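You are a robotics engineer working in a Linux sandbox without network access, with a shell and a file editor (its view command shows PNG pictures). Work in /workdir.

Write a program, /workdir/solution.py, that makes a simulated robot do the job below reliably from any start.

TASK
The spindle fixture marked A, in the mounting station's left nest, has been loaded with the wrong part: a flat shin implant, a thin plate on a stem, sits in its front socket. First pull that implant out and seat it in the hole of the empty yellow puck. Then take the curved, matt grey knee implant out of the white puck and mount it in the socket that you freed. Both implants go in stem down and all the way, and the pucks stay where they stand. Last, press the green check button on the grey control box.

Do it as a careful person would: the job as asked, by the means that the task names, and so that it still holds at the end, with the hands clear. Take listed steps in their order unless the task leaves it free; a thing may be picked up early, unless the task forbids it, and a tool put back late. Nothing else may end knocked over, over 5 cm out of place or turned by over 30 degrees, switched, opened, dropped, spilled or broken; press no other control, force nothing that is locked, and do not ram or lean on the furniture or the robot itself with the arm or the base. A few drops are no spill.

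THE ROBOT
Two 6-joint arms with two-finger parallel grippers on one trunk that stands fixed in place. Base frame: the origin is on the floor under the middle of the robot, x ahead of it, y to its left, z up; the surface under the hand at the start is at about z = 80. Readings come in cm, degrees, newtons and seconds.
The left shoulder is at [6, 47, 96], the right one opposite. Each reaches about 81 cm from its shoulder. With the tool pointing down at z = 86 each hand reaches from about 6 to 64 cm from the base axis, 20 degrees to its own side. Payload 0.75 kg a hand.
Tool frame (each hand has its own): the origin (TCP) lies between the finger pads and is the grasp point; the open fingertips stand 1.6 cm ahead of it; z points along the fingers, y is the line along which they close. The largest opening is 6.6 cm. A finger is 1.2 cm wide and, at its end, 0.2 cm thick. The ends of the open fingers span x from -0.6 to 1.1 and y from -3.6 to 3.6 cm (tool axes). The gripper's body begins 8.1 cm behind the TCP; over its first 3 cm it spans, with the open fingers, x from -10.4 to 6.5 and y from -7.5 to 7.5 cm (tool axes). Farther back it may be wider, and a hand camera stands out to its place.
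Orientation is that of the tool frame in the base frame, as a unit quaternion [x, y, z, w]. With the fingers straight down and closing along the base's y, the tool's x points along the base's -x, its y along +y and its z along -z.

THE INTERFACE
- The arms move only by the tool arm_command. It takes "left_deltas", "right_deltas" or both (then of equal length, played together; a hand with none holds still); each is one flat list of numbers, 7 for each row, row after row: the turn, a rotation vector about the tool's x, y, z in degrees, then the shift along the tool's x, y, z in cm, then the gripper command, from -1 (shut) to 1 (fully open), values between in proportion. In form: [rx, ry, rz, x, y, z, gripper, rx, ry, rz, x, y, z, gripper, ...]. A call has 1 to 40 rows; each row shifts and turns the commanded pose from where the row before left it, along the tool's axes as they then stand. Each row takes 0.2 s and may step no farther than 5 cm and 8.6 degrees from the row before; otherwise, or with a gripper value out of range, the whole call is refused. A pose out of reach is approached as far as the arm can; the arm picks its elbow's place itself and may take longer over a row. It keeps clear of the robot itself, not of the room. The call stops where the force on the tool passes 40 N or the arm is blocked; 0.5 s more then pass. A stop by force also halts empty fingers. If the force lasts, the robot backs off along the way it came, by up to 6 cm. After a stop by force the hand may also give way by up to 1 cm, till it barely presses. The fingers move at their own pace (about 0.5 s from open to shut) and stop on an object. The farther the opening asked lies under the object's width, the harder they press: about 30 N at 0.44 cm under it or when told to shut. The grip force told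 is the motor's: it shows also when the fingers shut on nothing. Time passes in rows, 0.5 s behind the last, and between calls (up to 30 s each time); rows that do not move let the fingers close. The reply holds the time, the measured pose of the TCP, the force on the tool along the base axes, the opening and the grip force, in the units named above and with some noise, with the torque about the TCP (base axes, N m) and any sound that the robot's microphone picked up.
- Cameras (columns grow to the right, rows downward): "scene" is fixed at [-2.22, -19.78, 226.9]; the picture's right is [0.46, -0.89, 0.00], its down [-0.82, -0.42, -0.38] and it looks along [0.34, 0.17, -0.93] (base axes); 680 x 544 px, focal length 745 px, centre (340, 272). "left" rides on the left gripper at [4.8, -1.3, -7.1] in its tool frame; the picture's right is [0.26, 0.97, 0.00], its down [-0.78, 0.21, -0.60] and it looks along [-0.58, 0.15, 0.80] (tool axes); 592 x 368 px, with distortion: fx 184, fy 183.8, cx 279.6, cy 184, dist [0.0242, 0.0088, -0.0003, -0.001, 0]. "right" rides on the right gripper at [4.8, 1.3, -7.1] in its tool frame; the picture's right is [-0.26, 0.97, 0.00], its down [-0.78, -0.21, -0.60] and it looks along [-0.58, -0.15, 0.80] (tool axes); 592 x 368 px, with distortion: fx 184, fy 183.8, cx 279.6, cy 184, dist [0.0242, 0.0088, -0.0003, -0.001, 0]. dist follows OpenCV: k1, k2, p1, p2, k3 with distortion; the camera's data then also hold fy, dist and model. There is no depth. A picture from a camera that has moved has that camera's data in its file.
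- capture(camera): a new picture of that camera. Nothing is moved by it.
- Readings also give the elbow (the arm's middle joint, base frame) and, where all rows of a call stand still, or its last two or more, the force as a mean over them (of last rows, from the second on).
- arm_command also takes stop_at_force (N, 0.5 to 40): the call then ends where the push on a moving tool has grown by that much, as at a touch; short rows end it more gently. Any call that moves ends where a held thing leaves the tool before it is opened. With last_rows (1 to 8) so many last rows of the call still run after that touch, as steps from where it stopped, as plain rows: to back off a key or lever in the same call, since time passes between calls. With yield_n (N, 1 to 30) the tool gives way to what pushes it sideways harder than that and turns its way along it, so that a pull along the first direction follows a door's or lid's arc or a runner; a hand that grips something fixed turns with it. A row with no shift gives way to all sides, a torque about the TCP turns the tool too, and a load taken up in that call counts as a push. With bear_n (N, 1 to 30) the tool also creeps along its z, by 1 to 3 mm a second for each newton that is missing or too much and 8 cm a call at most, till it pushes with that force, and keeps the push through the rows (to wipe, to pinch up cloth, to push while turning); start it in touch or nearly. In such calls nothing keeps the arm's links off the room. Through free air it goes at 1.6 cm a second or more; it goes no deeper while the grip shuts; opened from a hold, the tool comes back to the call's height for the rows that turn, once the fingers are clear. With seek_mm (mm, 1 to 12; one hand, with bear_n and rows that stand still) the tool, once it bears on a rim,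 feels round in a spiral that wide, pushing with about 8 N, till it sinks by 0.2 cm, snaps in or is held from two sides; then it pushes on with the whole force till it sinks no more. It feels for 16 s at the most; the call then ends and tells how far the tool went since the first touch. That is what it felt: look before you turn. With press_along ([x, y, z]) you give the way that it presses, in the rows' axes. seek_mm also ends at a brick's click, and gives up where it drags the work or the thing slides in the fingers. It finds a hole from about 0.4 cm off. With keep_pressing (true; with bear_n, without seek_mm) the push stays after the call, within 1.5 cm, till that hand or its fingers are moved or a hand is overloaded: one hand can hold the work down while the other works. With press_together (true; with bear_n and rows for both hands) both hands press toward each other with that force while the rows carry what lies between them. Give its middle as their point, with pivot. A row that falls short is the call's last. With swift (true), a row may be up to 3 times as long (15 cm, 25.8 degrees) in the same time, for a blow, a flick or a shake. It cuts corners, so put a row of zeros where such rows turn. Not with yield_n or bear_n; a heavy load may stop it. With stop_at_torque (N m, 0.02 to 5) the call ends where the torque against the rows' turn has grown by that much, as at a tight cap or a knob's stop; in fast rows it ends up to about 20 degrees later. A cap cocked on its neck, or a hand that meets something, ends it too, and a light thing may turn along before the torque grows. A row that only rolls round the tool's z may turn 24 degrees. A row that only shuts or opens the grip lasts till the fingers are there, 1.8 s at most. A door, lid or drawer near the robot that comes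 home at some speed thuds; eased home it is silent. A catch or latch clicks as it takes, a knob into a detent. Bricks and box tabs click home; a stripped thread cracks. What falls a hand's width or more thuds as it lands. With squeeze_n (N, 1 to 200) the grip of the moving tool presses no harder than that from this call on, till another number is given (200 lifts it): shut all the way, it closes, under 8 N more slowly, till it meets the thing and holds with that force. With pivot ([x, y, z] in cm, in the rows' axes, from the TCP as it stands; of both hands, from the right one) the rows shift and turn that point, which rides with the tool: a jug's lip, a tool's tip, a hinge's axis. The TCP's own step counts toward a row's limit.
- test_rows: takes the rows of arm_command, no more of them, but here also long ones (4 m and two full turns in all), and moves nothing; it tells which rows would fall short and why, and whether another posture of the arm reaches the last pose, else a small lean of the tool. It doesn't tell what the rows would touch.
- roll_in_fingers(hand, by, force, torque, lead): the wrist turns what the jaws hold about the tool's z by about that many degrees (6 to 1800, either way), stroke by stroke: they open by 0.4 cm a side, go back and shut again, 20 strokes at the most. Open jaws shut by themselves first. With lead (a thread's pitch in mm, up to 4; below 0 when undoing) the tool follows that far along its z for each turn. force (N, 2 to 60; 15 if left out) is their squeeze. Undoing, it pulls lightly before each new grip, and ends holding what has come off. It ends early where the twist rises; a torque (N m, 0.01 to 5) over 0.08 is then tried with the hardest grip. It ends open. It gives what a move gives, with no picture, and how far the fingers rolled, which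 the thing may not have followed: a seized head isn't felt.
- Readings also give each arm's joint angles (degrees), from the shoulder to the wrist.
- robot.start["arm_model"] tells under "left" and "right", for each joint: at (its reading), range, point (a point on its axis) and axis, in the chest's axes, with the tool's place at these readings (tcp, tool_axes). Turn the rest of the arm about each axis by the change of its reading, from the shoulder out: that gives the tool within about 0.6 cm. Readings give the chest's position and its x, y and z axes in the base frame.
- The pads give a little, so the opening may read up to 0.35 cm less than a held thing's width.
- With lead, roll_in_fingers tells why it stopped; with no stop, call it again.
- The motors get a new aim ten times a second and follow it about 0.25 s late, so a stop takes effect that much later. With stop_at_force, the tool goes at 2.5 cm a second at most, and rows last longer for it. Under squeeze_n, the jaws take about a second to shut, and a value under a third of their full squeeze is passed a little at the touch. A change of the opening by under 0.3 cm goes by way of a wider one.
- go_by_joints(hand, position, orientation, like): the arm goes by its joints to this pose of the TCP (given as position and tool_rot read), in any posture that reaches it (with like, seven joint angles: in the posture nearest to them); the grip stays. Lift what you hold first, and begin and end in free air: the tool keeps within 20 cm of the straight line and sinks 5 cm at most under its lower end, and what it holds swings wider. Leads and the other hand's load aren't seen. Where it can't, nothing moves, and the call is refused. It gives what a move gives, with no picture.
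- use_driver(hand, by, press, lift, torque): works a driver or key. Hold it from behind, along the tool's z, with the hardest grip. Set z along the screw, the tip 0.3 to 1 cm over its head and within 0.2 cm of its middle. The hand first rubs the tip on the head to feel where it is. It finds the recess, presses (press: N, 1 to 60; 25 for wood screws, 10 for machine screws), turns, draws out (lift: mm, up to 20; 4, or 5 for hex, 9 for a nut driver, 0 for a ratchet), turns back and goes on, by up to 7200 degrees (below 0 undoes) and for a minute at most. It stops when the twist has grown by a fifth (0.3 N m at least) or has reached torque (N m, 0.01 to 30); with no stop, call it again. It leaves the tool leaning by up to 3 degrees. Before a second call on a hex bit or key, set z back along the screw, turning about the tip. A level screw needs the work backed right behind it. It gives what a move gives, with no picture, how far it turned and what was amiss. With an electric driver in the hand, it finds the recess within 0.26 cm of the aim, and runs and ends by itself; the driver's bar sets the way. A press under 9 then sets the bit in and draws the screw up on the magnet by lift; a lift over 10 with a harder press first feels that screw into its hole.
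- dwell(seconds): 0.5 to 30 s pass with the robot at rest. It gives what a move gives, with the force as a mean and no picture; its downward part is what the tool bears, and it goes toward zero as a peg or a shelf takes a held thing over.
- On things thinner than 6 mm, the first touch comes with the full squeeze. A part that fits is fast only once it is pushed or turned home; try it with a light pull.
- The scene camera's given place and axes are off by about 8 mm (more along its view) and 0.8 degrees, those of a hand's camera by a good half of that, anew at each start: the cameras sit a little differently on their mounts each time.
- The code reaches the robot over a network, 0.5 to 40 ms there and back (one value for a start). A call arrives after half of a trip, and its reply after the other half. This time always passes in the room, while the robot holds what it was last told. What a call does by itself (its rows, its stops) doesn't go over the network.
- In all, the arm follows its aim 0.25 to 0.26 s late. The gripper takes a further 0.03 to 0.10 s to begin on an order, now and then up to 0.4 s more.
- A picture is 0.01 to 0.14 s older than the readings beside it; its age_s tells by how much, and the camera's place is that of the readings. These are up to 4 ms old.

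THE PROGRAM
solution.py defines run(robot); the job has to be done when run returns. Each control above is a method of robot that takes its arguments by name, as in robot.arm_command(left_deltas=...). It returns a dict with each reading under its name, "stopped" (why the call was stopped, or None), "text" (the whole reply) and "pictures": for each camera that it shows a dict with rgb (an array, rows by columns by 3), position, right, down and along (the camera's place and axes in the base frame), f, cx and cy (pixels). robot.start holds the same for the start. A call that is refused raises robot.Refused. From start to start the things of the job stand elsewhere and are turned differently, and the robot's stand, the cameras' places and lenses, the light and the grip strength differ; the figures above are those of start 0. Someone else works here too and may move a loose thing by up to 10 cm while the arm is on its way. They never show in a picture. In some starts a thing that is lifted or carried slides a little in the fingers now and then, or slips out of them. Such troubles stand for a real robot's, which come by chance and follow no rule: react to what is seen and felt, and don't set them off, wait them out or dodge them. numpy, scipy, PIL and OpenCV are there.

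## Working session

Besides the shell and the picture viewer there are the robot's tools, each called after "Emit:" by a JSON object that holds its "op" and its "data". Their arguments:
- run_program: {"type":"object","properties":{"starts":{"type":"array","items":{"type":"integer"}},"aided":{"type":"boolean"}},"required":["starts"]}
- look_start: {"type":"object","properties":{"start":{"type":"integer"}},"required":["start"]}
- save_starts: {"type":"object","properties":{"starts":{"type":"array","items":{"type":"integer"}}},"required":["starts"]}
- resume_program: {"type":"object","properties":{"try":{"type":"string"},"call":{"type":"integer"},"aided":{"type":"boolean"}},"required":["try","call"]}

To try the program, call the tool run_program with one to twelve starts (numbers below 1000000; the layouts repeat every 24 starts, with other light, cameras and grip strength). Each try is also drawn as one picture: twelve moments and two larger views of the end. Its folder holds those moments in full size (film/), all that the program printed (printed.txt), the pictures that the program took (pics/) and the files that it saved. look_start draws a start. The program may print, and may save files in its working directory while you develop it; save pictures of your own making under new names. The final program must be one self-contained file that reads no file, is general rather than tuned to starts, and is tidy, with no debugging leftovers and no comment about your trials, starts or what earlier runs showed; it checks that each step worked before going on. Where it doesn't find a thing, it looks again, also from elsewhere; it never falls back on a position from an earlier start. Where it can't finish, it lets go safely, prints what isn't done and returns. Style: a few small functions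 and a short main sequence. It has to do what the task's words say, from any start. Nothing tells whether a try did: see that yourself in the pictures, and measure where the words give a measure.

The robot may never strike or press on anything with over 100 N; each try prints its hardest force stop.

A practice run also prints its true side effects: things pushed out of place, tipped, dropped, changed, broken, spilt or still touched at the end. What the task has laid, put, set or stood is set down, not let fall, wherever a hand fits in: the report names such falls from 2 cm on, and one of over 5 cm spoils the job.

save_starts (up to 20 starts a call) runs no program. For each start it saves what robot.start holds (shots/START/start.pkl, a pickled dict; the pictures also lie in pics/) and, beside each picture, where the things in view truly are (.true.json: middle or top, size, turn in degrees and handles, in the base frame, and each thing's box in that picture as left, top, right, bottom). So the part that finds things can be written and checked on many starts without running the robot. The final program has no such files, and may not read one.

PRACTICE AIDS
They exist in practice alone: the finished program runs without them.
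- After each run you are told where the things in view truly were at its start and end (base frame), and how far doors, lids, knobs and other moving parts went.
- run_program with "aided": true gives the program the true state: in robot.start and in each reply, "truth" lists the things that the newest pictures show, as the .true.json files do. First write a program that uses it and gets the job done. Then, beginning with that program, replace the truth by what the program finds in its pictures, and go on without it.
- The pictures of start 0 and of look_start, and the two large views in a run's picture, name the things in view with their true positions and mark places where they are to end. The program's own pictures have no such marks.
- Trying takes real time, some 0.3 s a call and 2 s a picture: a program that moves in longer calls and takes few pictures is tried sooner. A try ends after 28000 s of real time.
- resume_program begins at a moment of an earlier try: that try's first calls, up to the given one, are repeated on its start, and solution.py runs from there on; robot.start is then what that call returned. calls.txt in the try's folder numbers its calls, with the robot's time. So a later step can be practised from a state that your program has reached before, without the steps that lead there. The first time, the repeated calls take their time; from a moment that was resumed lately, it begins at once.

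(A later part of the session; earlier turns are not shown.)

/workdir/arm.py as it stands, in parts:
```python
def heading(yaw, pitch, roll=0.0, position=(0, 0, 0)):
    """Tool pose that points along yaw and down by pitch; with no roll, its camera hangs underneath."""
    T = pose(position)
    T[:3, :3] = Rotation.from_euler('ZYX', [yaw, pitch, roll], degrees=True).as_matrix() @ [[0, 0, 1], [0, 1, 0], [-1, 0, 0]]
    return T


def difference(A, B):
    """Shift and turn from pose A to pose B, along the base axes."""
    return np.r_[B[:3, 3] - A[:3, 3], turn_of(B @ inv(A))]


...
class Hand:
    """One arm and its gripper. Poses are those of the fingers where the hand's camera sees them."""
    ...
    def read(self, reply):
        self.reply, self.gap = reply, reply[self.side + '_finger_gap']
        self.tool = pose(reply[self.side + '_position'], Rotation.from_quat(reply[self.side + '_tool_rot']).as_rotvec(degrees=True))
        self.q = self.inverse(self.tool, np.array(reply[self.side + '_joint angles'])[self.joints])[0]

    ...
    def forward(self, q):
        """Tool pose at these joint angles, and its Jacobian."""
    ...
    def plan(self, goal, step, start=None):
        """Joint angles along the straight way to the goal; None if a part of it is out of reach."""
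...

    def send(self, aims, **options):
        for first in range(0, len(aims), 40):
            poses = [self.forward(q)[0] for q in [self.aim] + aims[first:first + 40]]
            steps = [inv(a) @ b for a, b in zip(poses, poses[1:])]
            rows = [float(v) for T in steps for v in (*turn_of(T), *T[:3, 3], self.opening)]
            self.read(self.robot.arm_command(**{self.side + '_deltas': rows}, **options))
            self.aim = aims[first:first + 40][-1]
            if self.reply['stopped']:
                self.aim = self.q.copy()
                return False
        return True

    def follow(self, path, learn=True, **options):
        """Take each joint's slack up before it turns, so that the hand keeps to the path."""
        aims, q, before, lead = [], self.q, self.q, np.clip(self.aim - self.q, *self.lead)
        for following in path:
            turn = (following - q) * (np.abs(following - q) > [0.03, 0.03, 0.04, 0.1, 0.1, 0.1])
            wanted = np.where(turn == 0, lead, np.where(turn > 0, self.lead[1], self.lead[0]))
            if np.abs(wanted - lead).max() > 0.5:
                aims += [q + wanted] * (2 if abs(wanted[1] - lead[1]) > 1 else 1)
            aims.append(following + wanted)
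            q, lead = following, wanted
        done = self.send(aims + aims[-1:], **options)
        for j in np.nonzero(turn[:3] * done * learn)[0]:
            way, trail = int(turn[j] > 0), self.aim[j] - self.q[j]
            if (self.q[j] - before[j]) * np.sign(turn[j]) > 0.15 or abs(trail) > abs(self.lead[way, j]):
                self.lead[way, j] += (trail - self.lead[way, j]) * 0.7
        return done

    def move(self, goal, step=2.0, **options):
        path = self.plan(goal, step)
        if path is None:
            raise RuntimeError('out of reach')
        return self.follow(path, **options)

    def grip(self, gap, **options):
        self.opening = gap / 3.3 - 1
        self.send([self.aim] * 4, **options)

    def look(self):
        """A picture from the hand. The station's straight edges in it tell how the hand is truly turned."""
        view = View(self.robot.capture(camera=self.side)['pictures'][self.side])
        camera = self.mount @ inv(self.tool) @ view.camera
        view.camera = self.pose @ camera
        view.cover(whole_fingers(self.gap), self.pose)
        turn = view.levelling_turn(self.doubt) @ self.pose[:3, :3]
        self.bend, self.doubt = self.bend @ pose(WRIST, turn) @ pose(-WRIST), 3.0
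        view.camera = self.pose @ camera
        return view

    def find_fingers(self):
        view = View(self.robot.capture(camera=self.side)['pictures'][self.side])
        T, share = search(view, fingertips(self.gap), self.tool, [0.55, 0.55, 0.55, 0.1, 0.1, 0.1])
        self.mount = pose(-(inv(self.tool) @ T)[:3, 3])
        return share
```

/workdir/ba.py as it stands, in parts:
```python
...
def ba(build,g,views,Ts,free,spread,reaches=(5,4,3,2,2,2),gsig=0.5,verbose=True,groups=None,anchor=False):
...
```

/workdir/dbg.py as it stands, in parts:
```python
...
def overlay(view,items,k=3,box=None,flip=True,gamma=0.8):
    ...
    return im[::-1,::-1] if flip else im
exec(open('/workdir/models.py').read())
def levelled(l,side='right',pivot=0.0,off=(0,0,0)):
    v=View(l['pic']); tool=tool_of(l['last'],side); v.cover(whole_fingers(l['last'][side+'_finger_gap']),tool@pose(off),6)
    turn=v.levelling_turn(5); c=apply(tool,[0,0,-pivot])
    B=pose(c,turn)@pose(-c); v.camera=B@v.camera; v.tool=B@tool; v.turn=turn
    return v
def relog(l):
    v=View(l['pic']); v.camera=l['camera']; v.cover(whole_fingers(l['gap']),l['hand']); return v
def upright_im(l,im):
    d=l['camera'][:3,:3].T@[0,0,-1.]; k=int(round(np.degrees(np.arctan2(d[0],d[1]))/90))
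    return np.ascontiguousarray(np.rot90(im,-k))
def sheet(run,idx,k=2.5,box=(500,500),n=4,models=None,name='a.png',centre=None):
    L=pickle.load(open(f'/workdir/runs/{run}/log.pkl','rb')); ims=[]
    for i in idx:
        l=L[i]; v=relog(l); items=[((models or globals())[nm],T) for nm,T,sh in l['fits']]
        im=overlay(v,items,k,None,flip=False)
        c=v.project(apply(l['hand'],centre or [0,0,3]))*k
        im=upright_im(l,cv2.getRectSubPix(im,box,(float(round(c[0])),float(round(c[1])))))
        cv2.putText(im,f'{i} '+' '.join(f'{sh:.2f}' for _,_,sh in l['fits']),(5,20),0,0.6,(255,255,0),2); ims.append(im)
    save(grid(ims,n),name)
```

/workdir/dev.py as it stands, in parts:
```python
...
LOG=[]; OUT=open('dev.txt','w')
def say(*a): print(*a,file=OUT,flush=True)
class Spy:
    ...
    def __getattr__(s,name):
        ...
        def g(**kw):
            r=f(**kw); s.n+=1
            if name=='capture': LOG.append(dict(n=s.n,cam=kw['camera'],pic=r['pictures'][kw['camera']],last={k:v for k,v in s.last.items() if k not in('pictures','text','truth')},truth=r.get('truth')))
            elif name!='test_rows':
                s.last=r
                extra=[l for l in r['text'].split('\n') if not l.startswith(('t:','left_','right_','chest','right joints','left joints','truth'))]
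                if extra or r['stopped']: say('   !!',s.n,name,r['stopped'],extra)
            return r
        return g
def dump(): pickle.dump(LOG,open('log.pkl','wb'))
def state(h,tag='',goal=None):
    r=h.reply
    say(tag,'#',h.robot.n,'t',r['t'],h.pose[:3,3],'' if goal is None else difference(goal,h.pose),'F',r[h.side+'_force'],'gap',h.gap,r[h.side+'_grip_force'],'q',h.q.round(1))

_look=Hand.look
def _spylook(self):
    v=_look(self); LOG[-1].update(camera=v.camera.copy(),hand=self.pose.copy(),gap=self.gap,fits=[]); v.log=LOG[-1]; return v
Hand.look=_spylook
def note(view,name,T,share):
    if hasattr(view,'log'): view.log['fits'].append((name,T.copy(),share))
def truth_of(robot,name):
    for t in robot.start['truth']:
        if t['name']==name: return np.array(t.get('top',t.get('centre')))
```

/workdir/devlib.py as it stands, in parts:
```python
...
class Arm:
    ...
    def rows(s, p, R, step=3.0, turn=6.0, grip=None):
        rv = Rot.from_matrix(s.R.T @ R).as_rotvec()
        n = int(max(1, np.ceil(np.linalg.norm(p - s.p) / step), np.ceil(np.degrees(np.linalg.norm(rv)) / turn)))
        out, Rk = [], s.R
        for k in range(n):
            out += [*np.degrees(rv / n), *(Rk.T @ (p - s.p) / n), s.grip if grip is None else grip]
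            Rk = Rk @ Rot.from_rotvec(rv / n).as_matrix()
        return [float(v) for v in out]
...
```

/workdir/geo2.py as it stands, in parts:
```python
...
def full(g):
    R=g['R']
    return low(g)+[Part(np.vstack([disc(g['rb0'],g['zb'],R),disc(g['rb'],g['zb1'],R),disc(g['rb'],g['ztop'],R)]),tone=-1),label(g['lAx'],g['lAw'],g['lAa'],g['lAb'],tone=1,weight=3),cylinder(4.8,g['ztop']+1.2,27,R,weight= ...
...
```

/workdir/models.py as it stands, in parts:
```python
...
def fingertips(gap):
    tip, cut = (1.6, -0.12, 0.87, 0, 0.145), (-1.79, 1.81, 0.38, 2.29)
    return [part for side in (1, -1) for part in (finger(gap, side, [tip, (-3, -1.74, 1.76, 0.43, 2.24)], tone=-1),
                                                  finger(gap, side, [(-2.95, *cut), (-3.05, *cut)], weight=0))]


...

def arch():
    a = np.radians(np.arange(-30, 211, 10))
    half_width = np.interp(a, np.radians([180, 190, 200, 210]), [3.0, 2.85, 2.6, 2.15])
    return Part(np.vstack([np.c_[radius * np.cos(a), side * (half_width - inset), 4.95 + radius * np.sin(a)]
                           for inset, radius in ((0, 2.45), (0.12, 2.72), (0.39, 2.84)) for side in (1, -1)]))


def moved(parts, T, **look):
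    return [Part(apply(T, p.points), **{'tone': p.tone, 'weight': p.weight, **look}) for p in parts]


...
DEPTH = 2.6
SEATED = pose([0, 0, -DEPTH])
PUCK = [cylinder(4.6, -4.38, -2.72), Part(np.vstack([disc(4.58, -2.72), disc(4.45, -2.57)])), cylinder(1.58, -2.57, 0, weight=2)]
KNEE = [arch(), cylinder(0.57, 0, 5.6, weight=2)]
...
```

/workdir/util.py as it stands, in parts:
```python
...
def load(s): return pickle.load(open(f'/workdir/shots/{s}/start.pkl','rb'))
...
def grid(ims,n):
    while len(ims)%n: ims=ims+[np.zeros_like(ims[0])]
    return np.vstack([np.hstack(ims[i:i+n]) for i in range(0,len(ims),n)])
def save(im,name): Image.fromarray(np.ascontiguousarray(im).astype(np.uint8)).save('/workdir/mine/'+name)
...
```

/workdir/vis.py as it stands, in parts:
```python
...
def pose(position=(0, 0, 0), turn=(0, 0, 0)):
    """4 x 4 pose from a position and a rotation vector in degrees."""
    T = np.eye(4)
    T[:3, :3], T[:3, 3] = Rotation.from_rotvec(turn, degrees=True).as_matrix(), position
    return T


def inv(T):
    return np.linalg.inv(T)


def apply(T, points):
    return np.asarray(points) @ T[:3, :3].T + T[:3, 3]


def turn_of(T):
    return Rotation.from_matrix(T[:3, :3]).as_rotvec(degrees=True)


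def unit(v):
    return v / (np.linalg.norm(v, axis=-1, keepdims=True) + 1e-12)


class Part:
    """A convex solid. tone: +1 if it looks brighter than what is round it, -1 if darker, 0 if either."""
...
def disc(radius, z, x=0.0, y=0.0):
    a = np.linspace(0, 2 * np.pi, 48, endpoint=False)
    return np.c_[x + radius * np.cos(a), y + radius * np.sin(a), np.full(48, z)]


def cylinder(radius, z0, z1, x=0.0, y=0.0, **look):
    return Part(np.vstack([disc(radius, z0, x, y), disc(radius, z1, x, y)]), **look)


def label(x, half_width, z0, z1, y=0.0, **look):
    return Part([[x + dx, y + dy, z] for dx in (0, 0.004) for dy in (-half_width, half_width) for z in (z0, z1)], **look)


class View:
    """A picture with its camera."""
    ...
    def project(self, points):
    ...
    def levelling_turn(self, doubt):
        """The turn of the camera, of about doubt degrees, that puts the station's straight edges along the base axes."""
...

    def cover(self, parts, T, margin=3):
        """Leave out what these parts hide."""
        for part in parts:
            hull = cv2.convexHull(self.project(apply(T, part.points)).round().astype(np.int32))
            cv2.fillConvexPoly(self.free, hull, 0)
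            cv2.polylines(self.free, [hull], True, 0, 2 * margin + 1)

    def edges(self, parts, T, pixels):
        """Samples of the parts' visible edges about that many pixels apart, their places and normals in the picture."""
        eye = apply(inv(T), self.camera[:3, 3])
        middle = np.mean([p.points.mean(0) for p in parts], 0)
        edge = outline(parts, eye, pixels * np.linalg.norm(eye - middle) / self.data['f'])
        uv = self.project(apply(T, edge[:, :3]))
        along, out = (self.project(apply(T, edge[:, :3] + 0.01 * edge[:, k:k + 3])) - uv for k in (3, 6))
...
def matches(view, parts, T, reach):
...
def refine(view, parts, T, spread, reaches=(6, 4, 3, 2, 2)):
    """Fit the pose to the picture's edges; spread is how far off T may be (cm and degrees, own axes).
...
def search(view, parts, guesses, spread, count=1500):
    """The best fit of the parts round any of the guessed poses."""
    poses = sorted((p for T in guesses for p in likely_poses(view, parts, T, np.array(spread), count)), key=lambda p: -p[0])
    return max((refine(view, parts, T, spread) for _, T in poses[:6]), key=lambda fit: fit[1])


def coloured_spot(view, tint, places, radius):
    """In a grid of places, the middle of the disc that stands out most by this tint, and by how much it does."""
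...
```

View /workdir/mine/a.png

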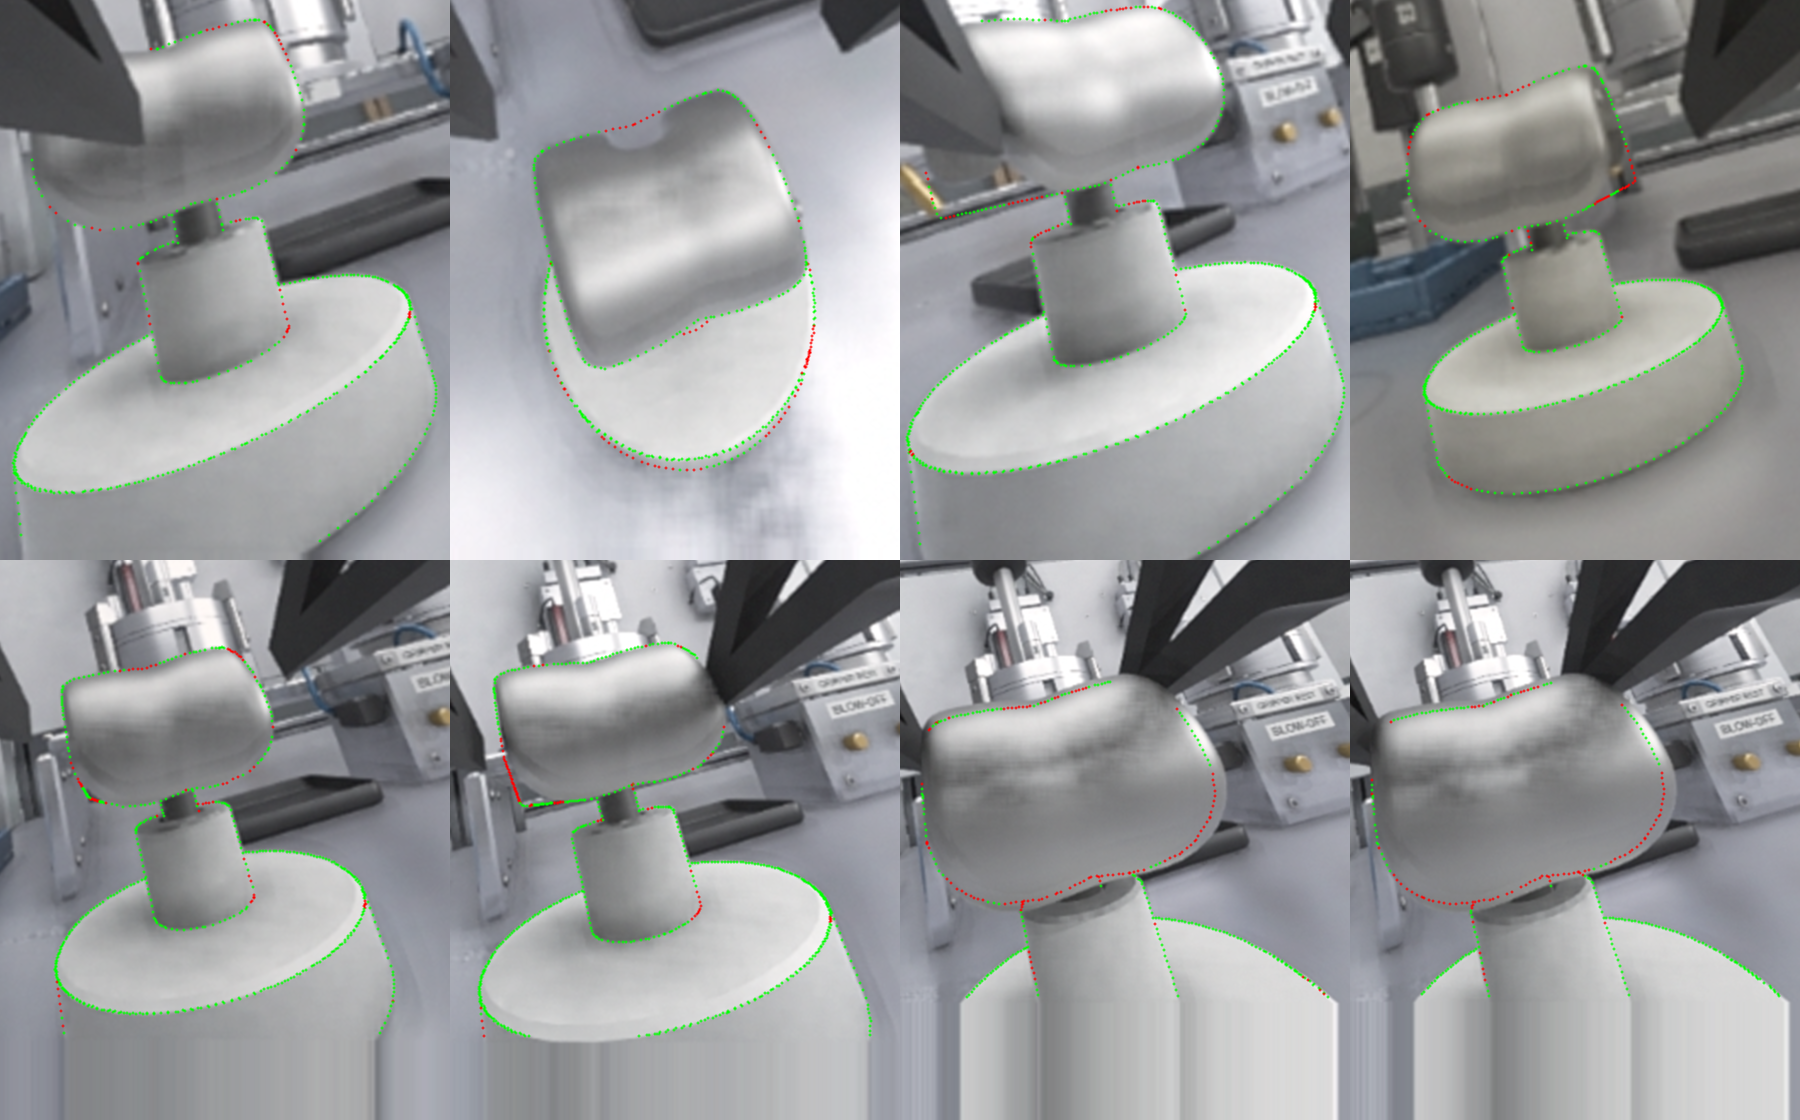

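```bash
cd /workdir && cat > geo7.py <<'EOF'
from ba import *
def shin(g):
    a=np.linspace(0,2*np.pi,48,endpoint=False); c,s=np.cos(a),np.sin(a)
    e=np.where(c>0,g['er'],g['ef'])
    x=g['px']+np.where(c>0,g['ar'],g['af'])*np.sign(c)*np.abs(c)**e; y=g['b']*np.sign(s)*np.abs(s)**e
    return [Part(np.vstack([np.c_[x,y,0*x+z] for z in (g['z0'],g['z1'])])),cylinder(g['rs'],0,3.4,weight=2),
      Part(np.vstack([disc(g['rs'],3.4),disc(g['rs'],g['z0']),[[g['fx'],g['fy']*k,g['z0']] for k in (1,-1)],[[g['fx2'],0.55*k,g['fz']] for k in (1,-1)]]),weight=0)]
def fixture(g):
    P=[]
    for x,y in ((0,0),(g['sx'],g['sy']),(g['sx'],-g['sy'])):
        P+=[Part(np.vstack([disc(g['r1'],-g['h1'],x,y),disc(g['r1'],-g['c1'],x,y),disc(g['r1']-g['c1'],0,x,y)]),weight=2),cylinder(g['r2'],-7,-g['h1'],x,y)]
    return P+[cylinder(g['rsh'],g['zs'],g['zb0'],g['ax']),cylinder(7.5,-12,-5.6,5.5,weight=0),cylinder(4.8,24,27,5.5,weight=0),
      Part(np.vstack([disc(1.6,g['zb0'],g['ax']),disc(g['rB'],g['zb1'],g['ax']),disc(g['rB'],g['zb2'],g['ax'])]),tone=-1),
      label(g['l1x'],g['l1w'],g['l1a'],g['l1b'],tone=1,weight=4),label(g['l2x'],g['l2w'],g['l2a'],g['l2b'],tone=1,weight=3)]
def build(g): return fixture(g)+(moved(shin(g),SEATED) if g.get('shin',1) else [])
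g=dict(er=0.9,ef=1.0,px=0.0,ar=2.05,af=2.25,b=3.5,z0=4.7,z1=5.2,rs=0.57,fx=0.6,fy=1.7,fx2=0.2,fz=3.2,sx=8.25,sy=4.763,r1=1.23,h1=2.51,c1=0.1,r2=1.235,rsh=1.39,zs=-3.2,zb0=11.94,ax=5.5,rB=4.01,zb1=12.66,zb2=22.83,
  l1x=-1.3,l1w=0.456,l1a=-4.5,l1b=-3.29,l2x=1.3,l2w=0.82,l2a=19.05,l2b=21.09)
if __name__=='__main__':
    V=[];Ts=[]
    for r,idx in [('006_start0',range(1,15)),('006_start1',range(1,15))]:
        L=pickle.load(open(f'runs/{r}/log.pkl','rb')); off=[-0.39,-0.32,0.55] if r[-1]=='0' else [0,0,0]
        for i in idx:
            v=levelled(L[i],pivot=20,off=off); T,sh=search(v,build(g),[pose([69.5,-19,105.6])],[1.3,1.3,1,.1,.1,.3],6000); del v.edge_layers; V.append(v); Ts.append(T)
    L=pickle.load(open('runs/010_start0/log.pkl','rb'))
    for i in (2,3,4,5,7,9,10): V.append(relog(L[i])); Ts.append(L[i]['fits'][0][1])
    F=Ts[-1]
    for i in (15,16):
        v=relog(L[i]); v.cover(shin(g),L[i]['fits'][0][1]); v.extra=dict(shin=0); V.append(v); Ts.append(search(v,fixture(g),[F],[.3,.3,.3,.1,.1,.3])[0])
    L=pickle.load(open('runs/011_start0/log.pkl','rb')); held=inv(L[37]['hand'])@L[37]['fits'][0][1]
    for i in (38,39,41):
        v=relog(L[i]); v.cover(KNEE,L[i]['hand']@held,8); v.extra=dict(shin=0); V.append(v); Ts.append(L[i]['fits'][0][1])
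    g,Ts=ba(build,g,V,Ts,[k for k in g if k not in('sy','fx','fy','fx2','fz')],[.5,.5,.5,.3,.3,.3],gsig=0.2,reaches=(4,3,2,2,2,2,2))
    pickle.dump((g,V,Ts),open('mine/geo7.pkl','wb'))
    print(np.array([turn_of(T) for T in Ts]).mean(0))
    ims=[]
    for i,k in ((11,4),(12,4),(20,4),(28,4),(32,3),(33,3),(36,3),(37,3)):
        v=V[i]; im=overlay(v,[(build({**g,**getattr(v,'extra',{})}),Ts[i])],k,None,flip=False); c=v.project(apply(Ts[i],[1,0,0]))*k
        im=cv2.getRectSubPix(im,(460,460),(float(round(c[0])),float(round(c[1])))); ims.append(upright_im(dict(camera=v.camera),im))
    save(grid(ims,4),'a.png')
EOF
time python geo7.py
```

```text
{'er': 0.857, 'ef': 0.892, 'px': -0.003, 'ar': 2.366, 'af': 2.329, 'b': 3.441, 'z0': 4.714, 'z1': 5.25, 'rs': 0.589, 'sx': 8.244, 'r1': 1.232, 'h1': 2.533, 'c1': 0.071, 'r2': 1.235, 'rsh': 1.382, 'zs': -3.386, 'zb0': 11.951, 'ax': 5.535, 'rB': 3.995, 'zb1': 12.67, 'zb2': 22.929, 'l1x': -1.316, 'l1w': 0.45, 'l1a': -4.521, 'l1b': -3.314, 'l2x': 1.195, 'l2w': 0.818, 'l2a': 19.137, 'l2b': 21.18} [0.84 0.88 0.86 0.86 0.88 0.88 0.88 0.87 0.86 0.86 0.85 0.84 0.85 0.86 0.81 0.83 0.86 0.83 0.84 0.84 0.87 0.87 0.88 0.87 0.84 0.86 0.82 0.83 0.88 0.87 0.85 0.87 0.87 0.87 0.87 0.84 0.84 0.84 0.83 0.81]
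[-0.05 -0.06 -0.06]
real	0m35.964s
user	0m35.048s
sys	0m2.119s
```

View /workdir/mine/a.png

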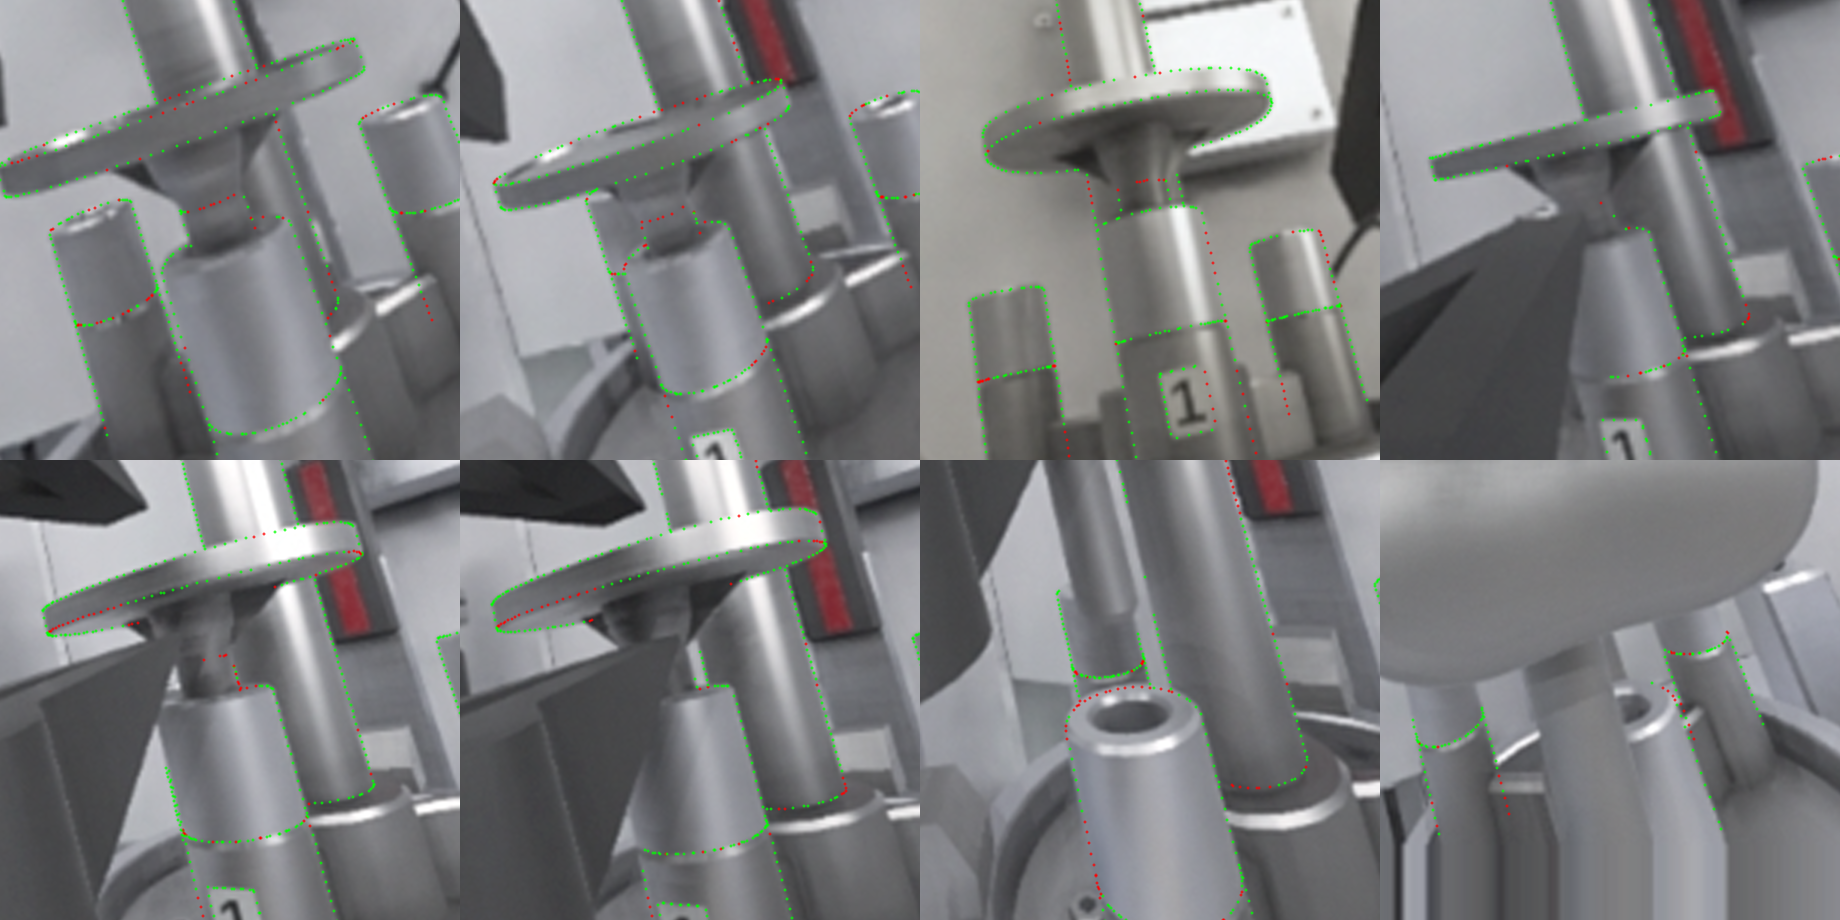

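```bash
cd /workdir && python - <<'EOF'
s=open('models.py').read()
a=s.index('def arch()'); b=s.index('def moved')
s=s[:a]+'''def condyle(side):
    """One half of the knee implant's arch."""
    corner, cut = np.array([10.5, 19, 25.6, 29.8, 32]), [0.04, 0.11, 0.21, 0.33, 0.53]
    a = np.radians(np.r_[-corner[::-1], np.linspace(0, 180, 19), 180 + corner])
    width = 1 - np.r_[cut[::-1], np.zeros(19), cut]
    profile = (-0.6, 2.56), (0.6, 2.67), (1.2, 2.8), (1.8, 2.84), (2.35, 2.84), (2.7, 2.8), (2.92, 2.67), (2.98, 2.46)
    return Part(np.vstack([np.c_[r * np.cos(a) - 0.03, side * y * width, 4.97 + r * np.sin(a)] for y, r in profile]))


def plate():
    rim = disc(1, 0)[:, :2]
    rim = np.sign(rim) * np.abs(rim) ** 0.88 * [2.33, 3.44]
    return Part(np.vstack([np.c_[rim, np.full(48, z)] for z in (4.7, 5.23)]))


'''+s[b:]
a=s.index('PUCK = ')
s=s[:a]+'''PUCK = [cylinder(4.6, -4.37, -2.7), Part(np.vstack([disc(4.58, -2.7), disc(4.45, -2.56)])),
        Part(np.vstack([disc(1.585, -2.56), disc(1.585, -0.07), disc(1.52, 0)]), weight=2)]
FIXTURE = [part for x, y in ((0, 0), (8.25, 4.76), (8.25, -4.76))
           for part in (cylinder(1.23, -2.53, -0.02, x, y, weight=2), cylinder(1.235, -7, -2.53, x, y))] + [
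    cylinder(1.38, -3.39, 11.95, 5.52), cylinder(7.5, -12, -5.6, 5.52, weight=0), cylinder(4.8, 24, 27, 5.52, weight=0),
    Part(np.vstack([disc(1.6, 11.95, 5.52), disc(4, 12.67, 5.52), disc(4, 22.93, 5.52)]), tone=-1),
    label(-1.32, 0.45, -4.52, -3.31, tone=1, weight=4), label(1.19, 0.82, 19.14, 21.18, tone=1, weight=3)]
MOUTH = [cylinder(1.0, -4, 0)]
KNEE = [condyle(1), condyle(-1), cylinder(0.58, 0, 5.6, weight=2)]
SHIN = [plate(), cylinder(0.585, 0.03, 3.6, weight=2),
        Part(np.vstack([disc(0.6, 3.3), disc(0.95, 4.7), [[0.6, 1.7, 4.7], [0.6, -1.7, 4.7]]]), weight=0)]
'''
open('models.py','w').write(s)

s=open('vis.py').read()
s=s.replace('''    def cover(self, parts, T, margin=3):
        """Leave out what these parts hide."""
        for part in parts:
            hull = cv2.convexHull(self.project(apply(T, part.points)).round().astype(np.int32))
            cv2.fillConvexPoly(self.free, hull, 0)
            cv2.polylines(self.free, [hull], True, 0, 2 * margin + 1)
''','''    def cover(self, parts, T, margin=3):
        """Leave out what these parts hide."""
        for part in parts:
            hull = cv2.convexHull(self.project(apply(T, part.points)).round().astype(np.int32))
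            cv2.fillConvexPoly(self.free, hull, 0)
            cv2.polylines(self.free, [hull], True, 0, 2 * margin + 1)
        return self

    def copy(self):
        twin = View(self.data)
        twin.camera, twin.free = self.camera, self.free.copy()
        return twin
''')
open('vis.py','w').write(s)

s=open('arm.py').read()
a=s.index("        for j in np.nonzero(turn[:3]"); b=s.index("    def move(")
s=s[:a]+'''        if done and learn:
            self.learn(np.where((self.q - before) * np.sign(turn) > 0.2, turn, 0))
        return done

    def learn(self, turn):
        """A joint at rest lies within its slack, and one that has just turned lies at the end of it."""
        trail = self.aim - self.q
        beyond = trail - np.clip(trail, *self.lead)
        self.lead += np.where([beyond < 0, beyond > 0], 1, 0.4) * beyond
        self.lead += np.where([turn < 0, turn > 0], 0.6, 0) * (trail - self.lead)

'''+s[b:]
s=s.replace("raise RuntimeError('out of reach')","raise Unfinished('a pose is out of reach')")
s=s.replace('''WRIST = ''','''class Unfinished(Exception):
    """A step cannot be done."""


WRIST = ''')
s=s.replace("search(view, fingertips(self.gap), self.tool, [0.55, 0.55, 0.55, 0.1, 0.1, 0.1])","search(view, fingertips(self.gap), [self.tool], [0.55, 0.55, 0.55, 0.1, 0.1, 0.1], 8000)")
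a=s.index("    def send("); b=s.index("            self.read(self.robot.arm_command")
s=s[:a]+'''    def rows(self, aims):
        poses = [self.forward(q)[0] for q in [self.aim] + aims]
        steps = [inv(a) @ b for a, b in zip(poses, poses[1:])]
        return {self.side + '_deltas': [float(v) for T in steps for v in (*turn_of(T), *T[:3, 3], self.opening)]}

    def can_reach(self, *goals):
        path = []
        for goal in goals:
            leg = self.plan(goal, 3.5, path[-1] if path else None)
            if leg is None:
                return False
            path += leg
        return 'fall short' not in self.robot.test_rows(**self.rows(path[::-1][::1 + len(path) // 41][::-1]))['text']

    def send(self, aims, **options):
        for first in range(0, len(aims), 40):
'''+s[b:].replace("**{self.side + '_deltas': rows}","**self.rows(aims[first:first + 40])")
open('arm.py','w').write(s)
EOF
cat > task.py <<'EOF'


YELLOW, GREEN = [[1, 0, -1], [0, 1, -1]], [[-1, 1, 0], [0, 1, -1]]
NEAR, FAR = [0.35, 0.35, 0.35, 0.15, 0.15, 0.2], [1.3, 1.3, 1.3, 0.15, 0.15, 0.3]


def grid(x0, x1, y0, y1, z, step):
    x, y = np.meshgrid(np.arange(x0, x1, step), np.arange(y0, y1, step))
    return np.dstack([x, y, np.full(x.shape, z)])


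def scene_view(robot):
    view = View(robot.capture(camera='scene')['pictures']['scene'])
    eye = view.camera[:3, 3]
    view.camera = pose(eye, view.levelling_turn(1.0)) @ pose(-eye) @ view.camera
    return view


class Implant:
    def __init__(self, name, parts, grasp, width, gap):
        self.name, self.parts, self.grasp, self.width, self.gap = name, parts, grasp, width, gap
        self.held = None


class Holder:
    def __init__(self, name, parts, area, tint=None, load=None):
        self.name, self.shape, self.area, self.tint, self.load = name, parts, area, tint, load
        self.pose = None

    @property
    def parts(self):
        return self.shape + (moved(self.load.parts, SEATED) if self.load else [])

    def spot(self, view):
        if self.tint:
            self.pose = pose([0, 0, 2.1]) @ coloured_spot(view, self.tint, grid(*self.area, 0.25) - [0, 0, 2.1], 4.6)[0]
        else:
            self.pose, share = search(view, self.parts, [pose(p) for p in grid(*self.area, 12).reshape(-1, 3)], [3, 3, 0.3, 0.1, 0.1, 0.3], 3000)
        say('spot',self.name,self.pose[:3,3])

    def track(self, view, spread=NEAR):
        T, share = search(view, self.parts, [self.pose], spread, 1500 if spread is NEAR else 8000)
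        note(view,self.parts,T,share,self.name)
        self.pose = T
        return share


def see_held(hand, view, implant):
    T, share = refine(view, implant.parts, hand.pose @ implant.held, [0.15, 0.15, 0.15, 2, 2, 2])
    note(view,implant.parts,T,share,implant.name); say('    slip',difference(hand.pose @ implant.held,T))
    return T


def take(hand, implant, holder, vantage):
    hand.move(holder.pose @ vantage, 3)
    holder.track(hand.look(), FAR[:5] + [3 if holder.shape is PUCK else 0.3])
    hand.grip(implant.gap)
    for back, within in ((5, 1.0), (2.5, 0.2), (0, 0.25)):
        for _ in range(4):
            hand.move(holder.pose @ SEATED @ implant.grasp @ pose([0, 0, -back]), 1.5)
            holder.track(hand.look())
            goal = holder.pose @ SEATED @ implant.grasp @ pose([0, 0, -back])
            state(hand,f'approach {back}',goal)
            if np.linalg.norm(difference(hand.pose, goal)[:3]) < within:
                break
    hand.grip(0)
    view = hand.look()
    holder.track(view)
    state(hand,'gripped',holder.pose @ SEATED @ implant.grasp)
    implant.held = inv(hand.pose) @ holder.pose @ SEATED
    implant.held = inv(hand.pose) @ see_held(hand, view.copy().cover(MOUTH, holder.pose), implant)
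    holder.load = None
    start = hand.pose
    for up in (1.5, 4.5):
        hand.move(pose([0, 0, up]) @ start, 0.6)
        see_held(hand, hand.look().cover(MOUTH, holder.pose), implant)
        state(hand,'lift',pose([0, 0, up]) @ start)


def observe(hand, implant, holder, spread=NEAR):
    view = hand.look()
    holder.track(view.copy().cover(implant.parts, hand.pose @ implant.held), spread)
    return see_held(hand, view.cover(MOUTH, holder.pose), implant)


def put(hand, implant, holder, yaw, depth):
    def go(height, step=1.0, **options):
        hand.move(holder.pose @ pose([0, 0, height], [0, 0, yaw]) @ inv(tip) @ hand.pose, step, **options)
    tip = hand.pose @ implant.held
    go(5, 2)
    tip = observe(hand, implant, holder, FAR)
    for height, within in ((2.2, 0.4), (1.0, 0.15), (-0.6, 9), (-1.6, 9), (-depth, 9)):
        for _ in range(5):
            go(height, 0.5, learn=height > 0)
            tip = observe(hand, implant, holder)
            off = difference(holder.pose @ pose([0, 0, height], [0, 0, yaw]), tip)
            state(hand,f'put {height} off {off}')
            if np.linalg.norm(off[:2]) < within:
                break
    hand.grip(implant.gap + 1.4 if implant.gap < 5 else 6.6)
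    back = -6 * unit(hand.pose[:3, 2] * [1, 1, 0])
    hand.move(pose(back) @ hand.pose, 1)
    view = hand.look()
    holder.track(view.copy().cover(implant.parts, tip), [.6,.6,.6,.15,.15,.2])
    T, share = search(view.cover(MOUTH, holder.pose), implant.parts, [holder.pose @ pose([0, 0, -DEPTH], [0, 0, yaw])], [0.15, 0.15, 0.4, 1, 1, 3])
    note(view,implant.parts,T,share,implant.name); say('SEATED?',difference(holder.pose,T))
    holder.load = implant


def run(robot):
    robot = Spy(robot)
    try:
        right, left = Hand(robot, 'right'), Hand(robot, 'left')
        shin = Implant('shin', SHIN, pose([-1.1, 0, 4.95]) @ heading(0, 4, -90) @ pose([0, 0, -1.6]), 0.5, 2.6)
        knee = Implant('knee', KNEE, pose([0, 0, 4.97]) @ heading(0, 20) @ pose([-1.4, 0, -3.0]), 6.0, 6.6)
        fixture = Holder('fixture', FIXTURE, (60, 80, -40, 5, 105.6), load=shin)
        yellow = Holder('yellow', PUCK, (28, 70, -65, 10, 84.6), YELLOW)
        white = Holder('white', PUCK, (36, 62, -40, 15, 84.6), load=knee)
        view = scene_view(robot)
        for holder in (fixture, yellow, white):
            holder.spot(view)
        say('fingers',right.find_fingers(),right.mount[:3,3]); right.look()
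        right.move(fixture.pose @ heading(0, 30, 0, [-18, -3, 8]), 3)
        take(right, shin, fixture, heading(0, 0, -90, [-10, 0, 4]))
        right.move(pose([-10, 0, 1]) @ right.pose)
        for yaw in sorted(range(-70, 20, 10), key=lambda yaw: abs(yaw + 32)):
            goal = yellow.pose @ pose([0, 0, -DEPTH], [0, 0, yaw]) @ inv(shin.held)
            body = apply(goal, [[x, 0, z] for x in (-10.4, -5, 0, 6.5) for z in (-8, -13, -19)])
            clear = np.linalg.norm(body - white.pose[:3, 3], axis=1).min()
            ok = clear > 7.5 and right.can_reach(pose([0, 0, 13]) @ goal, goal, goal @ pose([0, 0, -6]))
            say('yaw',yaw,clear,ok)
            if ok:
                break
        right.move(pose([0, 0, 13]) @ goal)
        put(right, shin, yellow, yaw, 2.2)
        right.move(pose([0, 0, 15]) @ right.pose)
        right.grip(6.6)
        take(right, knee, white, heading(0, 45, 0, [-6, 0, 13]))
        right.move(pose([0, 0, 12]) @ right.pose)
        right.move(fixture.pose @ pose([-10, 0, 3]) @ inv(knee.held))
        put(right, knee, fixture, 0, 2.7)
        right.move(pose([-10, 0, 3]) @ right.pose)
        say('left fingers',left.find_fingers(),left.mount[:3,3]); left.look()
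        B = coloured_spot(scene_view(robot), GREEN, grid(40, 80, 0, 70, 87.4, 0.25), 1.3)[0]
        left.grip(0)
        for yaw,p,d in ((0,60,12),(0,60,7),(0,60,5),(25,50,6),(-20,75,6),(0,40,7)):
            left.move(B @ heading(yaw, p) @ pose([0, 0, -d])); left.look()
    finally:
        dump()
EOF
python - <<'EOF'
d=open('/workdir/dev.py').read()
a=d.index("_look=Hand.look")
d=d[:a]+'''_look=Hand.look
def _spylook(self):
    v=_look(self); LOG[-1].update(camera=v.camera.copy(),hand=self.pose.copy(),gap=self.gap,fits=[]); return v
Hand.look=_spylook
def note(view,parts,T,share,name=''):
    say('  fit',len(LOG)-1,name,T[:3,3],turn_of(T).round(1),round(share,2))
    LOG[-1].setdefault('fits',[]).append(([(p.points,p.tone,p.weight) for p in parts],T.copy(),share,np.packbits(view.free)))
'''
d=d.replace("'right joints','left joints','truth'","'right joints','left joints','truth','stops so far'")
d=d.replace("say(tag,'#',h.robot.n,'t',r['t'],h.pose[:3,3],'' if goal is None else difference(goal,h.pose),'F',r[h.side+'_force'],'gap',h.gap,r[h.side+'_grip_force'],'q',h.q.round(1))","say(tag,'#',h.robot.n,'t',r['t'],h.pose[:3,3].round(1),'' if goal is None else difference(goal,h.pose),'F',np.round(r[h.side+'_force']).astype(int),'gap',h.gap,'q',h.q.round().astype(int))")
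d=d.replace("def dump(): pickle.dump(LOG,open('log.pkl','wb'))","def dump(): pickle.dump(LOG,open('log.pkl','wb'))")
open('/workdir/dev.py','w').write(d)
s=open('/workdir/dbg.py').read()
a=s.index("def sheet(")
s=s[:a]+'''def sheet(run,idx,k=2.5,box=(500,500),n=4,name='a.png',centre=None,plain=False):
    L=pickle.load(open(f'/workdir/runs/{run}/log.pkl','rb')); ims=[]
    for i in idx:
        l=L[i]; v=View(l['pic']); v.camera=l.get('camera',v.camera); fits=[] if plain else l.get('fits',[])
        im=overlay(v,[],k,None,flip=False)
        for parts,T,sh,free in fits:
            v.free=np.unpackbits(free).reshape(v.free.shape)
            edge,uv,normal,off,tr=matches(v,[Part(*p) for p in parts],T,2)
            for p,o,t in zip(uv,off,tr):
                q=((p+0.5)*k-0.5); cv2.circle(im,(int(round(q[0])),int(round(q[1]))),1,(0,255,0) if t*np.exp(-.5*(o/.7)**2)>.5 else (255,0,0),-1)
        if box:
            c=v.project(apply(l['hand'],centre or [0,0,3]))*k
            im=cv2.getRectSubPix(im,box,(float(round(c[0])),float(round(c[1]))))
        if 'camera' in l: im=upright_im(l,im)
        cv2.putText(im,f'{i} '+' '.join(f'{f[2]:.2f}' for f in fits),(5,20),0,0.6,(255,255,0),2); ims.append(im)
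    H,W=(max(i.shape[k] for i in ims) for k in (0,1))
    save(grid([np.pad(i,((0,H-i.shape[0]),(0,W-i.shape[1]),(0,0))) for i in ims],n),name)
'''
open('/workdir/dbg.py','w').write(s)
EOF
cat vis.py models.py arm.py dev.py task.py > solution.py
```

```text
(no output)
```

Emit:
{"op": "run_program", "data": {"starts": [1], "aided": true}}

```text
start 1: the program ran to its end; ended at 141 s after 110 calls; force stops 1, the hardest at 40 N; side effects: catch tray left was pushed out of place; casting was dropped, not set down; picture: runs/012_start1/film.png
truly, at the start (base frame, cm): flat shin implant middle [69.4, -19.0, 105.6], turned -90.0 degrees; yellow puck socket top [40.5, -28.4, 82.0], turned -93.0 degrees; matt knee implant middle [44.0, -11.0, 85.9], turned -90.0 degrees; fixture A socket 1 top [69.5, -19.0, 103.0], turned -90.0 degrees; check button middle [61.7, 35.0, 86.8], slid to -0.0 (shut 0.0, open 0.5); carrier puck middle [40.5, -28.4, 82.3], turned -93.0 degrees; emergency stop button middle [62.7, 52.8, 88.7], slid to 0.0 (shut 0.0, open 0.9); nest selector switch middle [62.0, 46.5, 87.1], turned to -40.0 degrees (shut -40.0, open 40.0); turn button middle [61.7, 40.5, 86.8], slid to -0.0 (shut 0.0, open 0.5)
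truly, at the end (base frame, cm): flat shin implant middle [40.1, -28.3, 84.6], turned -122.0 degrees; matt knee implant middle [55.2, -17.7, 84.3], turned 29.0 degrees; fixture A socket 1 top [69.5, -19.0, 103.0], turned -90.0 degrees; check button middle [61.7, 35.0, 86.8], slid to -0.0 (shut 0.0, open 0.5); turn button middle [61.7, 40.5, 86.8], slid to -0.0 (shut 0.0, open 0.5); nest selector switch middle [62.0, 46.5, 87.1], turned to -40.0 degrees (shut -40.0, open 40.0); reset button middle [67.7, 46.5, 86.8], slid to -0.0 (shut 0.0, open 0.5); emergency stop button middle [62.7, 52.8, 88.7], slid to 0.0 (shut 0.0, open 0.9); part type switch middle [73.3, 46.5, 87.1], turned to -40.0 degrees (shut -40.0, open 40.0); spindle fixture middle [75.0, -19.0, 119.0], turned -90.0 degrees; socket tray middle [66.5, 14.0, 81.7], turned -90.0 degrees; left table drawer middle [47.0, 22.2, 66.5], slid to 0.0 (shut 0.0, open 38.0); left turning nest middle [75.0, -19.0, 95.9], turned to 0.0 degrees (shut 0.0, open 360.0); catch tray middle [55.5, -15.8, 80.7], turned -83.0 degrees; carrier puck middle [43.9, -11.1, 82.3], turned -90.0 degrees; carrier puck middle [40.3, -28.4, 82.3], turned -93.0 degrees
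truly, parts that move: check button slides from 0 (shut) to 5 (open) mm: -0 at the start, -0 to -0 on the way, -0 at the end; emergency stop button slides from 0 (shut) to 9 (open) mm: 0 at the start, 0 to 0 on the way, 0 at the end; nest selector switch turns from -40 (shut) to 40 (open) degrees: -40 at the start, -40 to -40 on the way, -40 at the end; turn button slides from 0 (shut) to 5 (open) mm: -0 at the start, -0 to -0 on the way, -0 at the end; left turning nest turns from 0 (shut) to 360 (open) degrees: -0 at the start, -0 to -0 on the way, 0 at the end; right turning nest turns from 0 (shut) to 360 (open) degrees: 0 at the start, 0 to 0 on the way, 0 at the end; hold-down plate slides from 0 (shut) to 80 (open) mm: -0 at the start, -0 to -0 on the way, -0 at the end; middle table drawer slides from 0 (shut) to 380 (open) mm: 0 at the start, 0 to 0 on the way, 0 at the end
```

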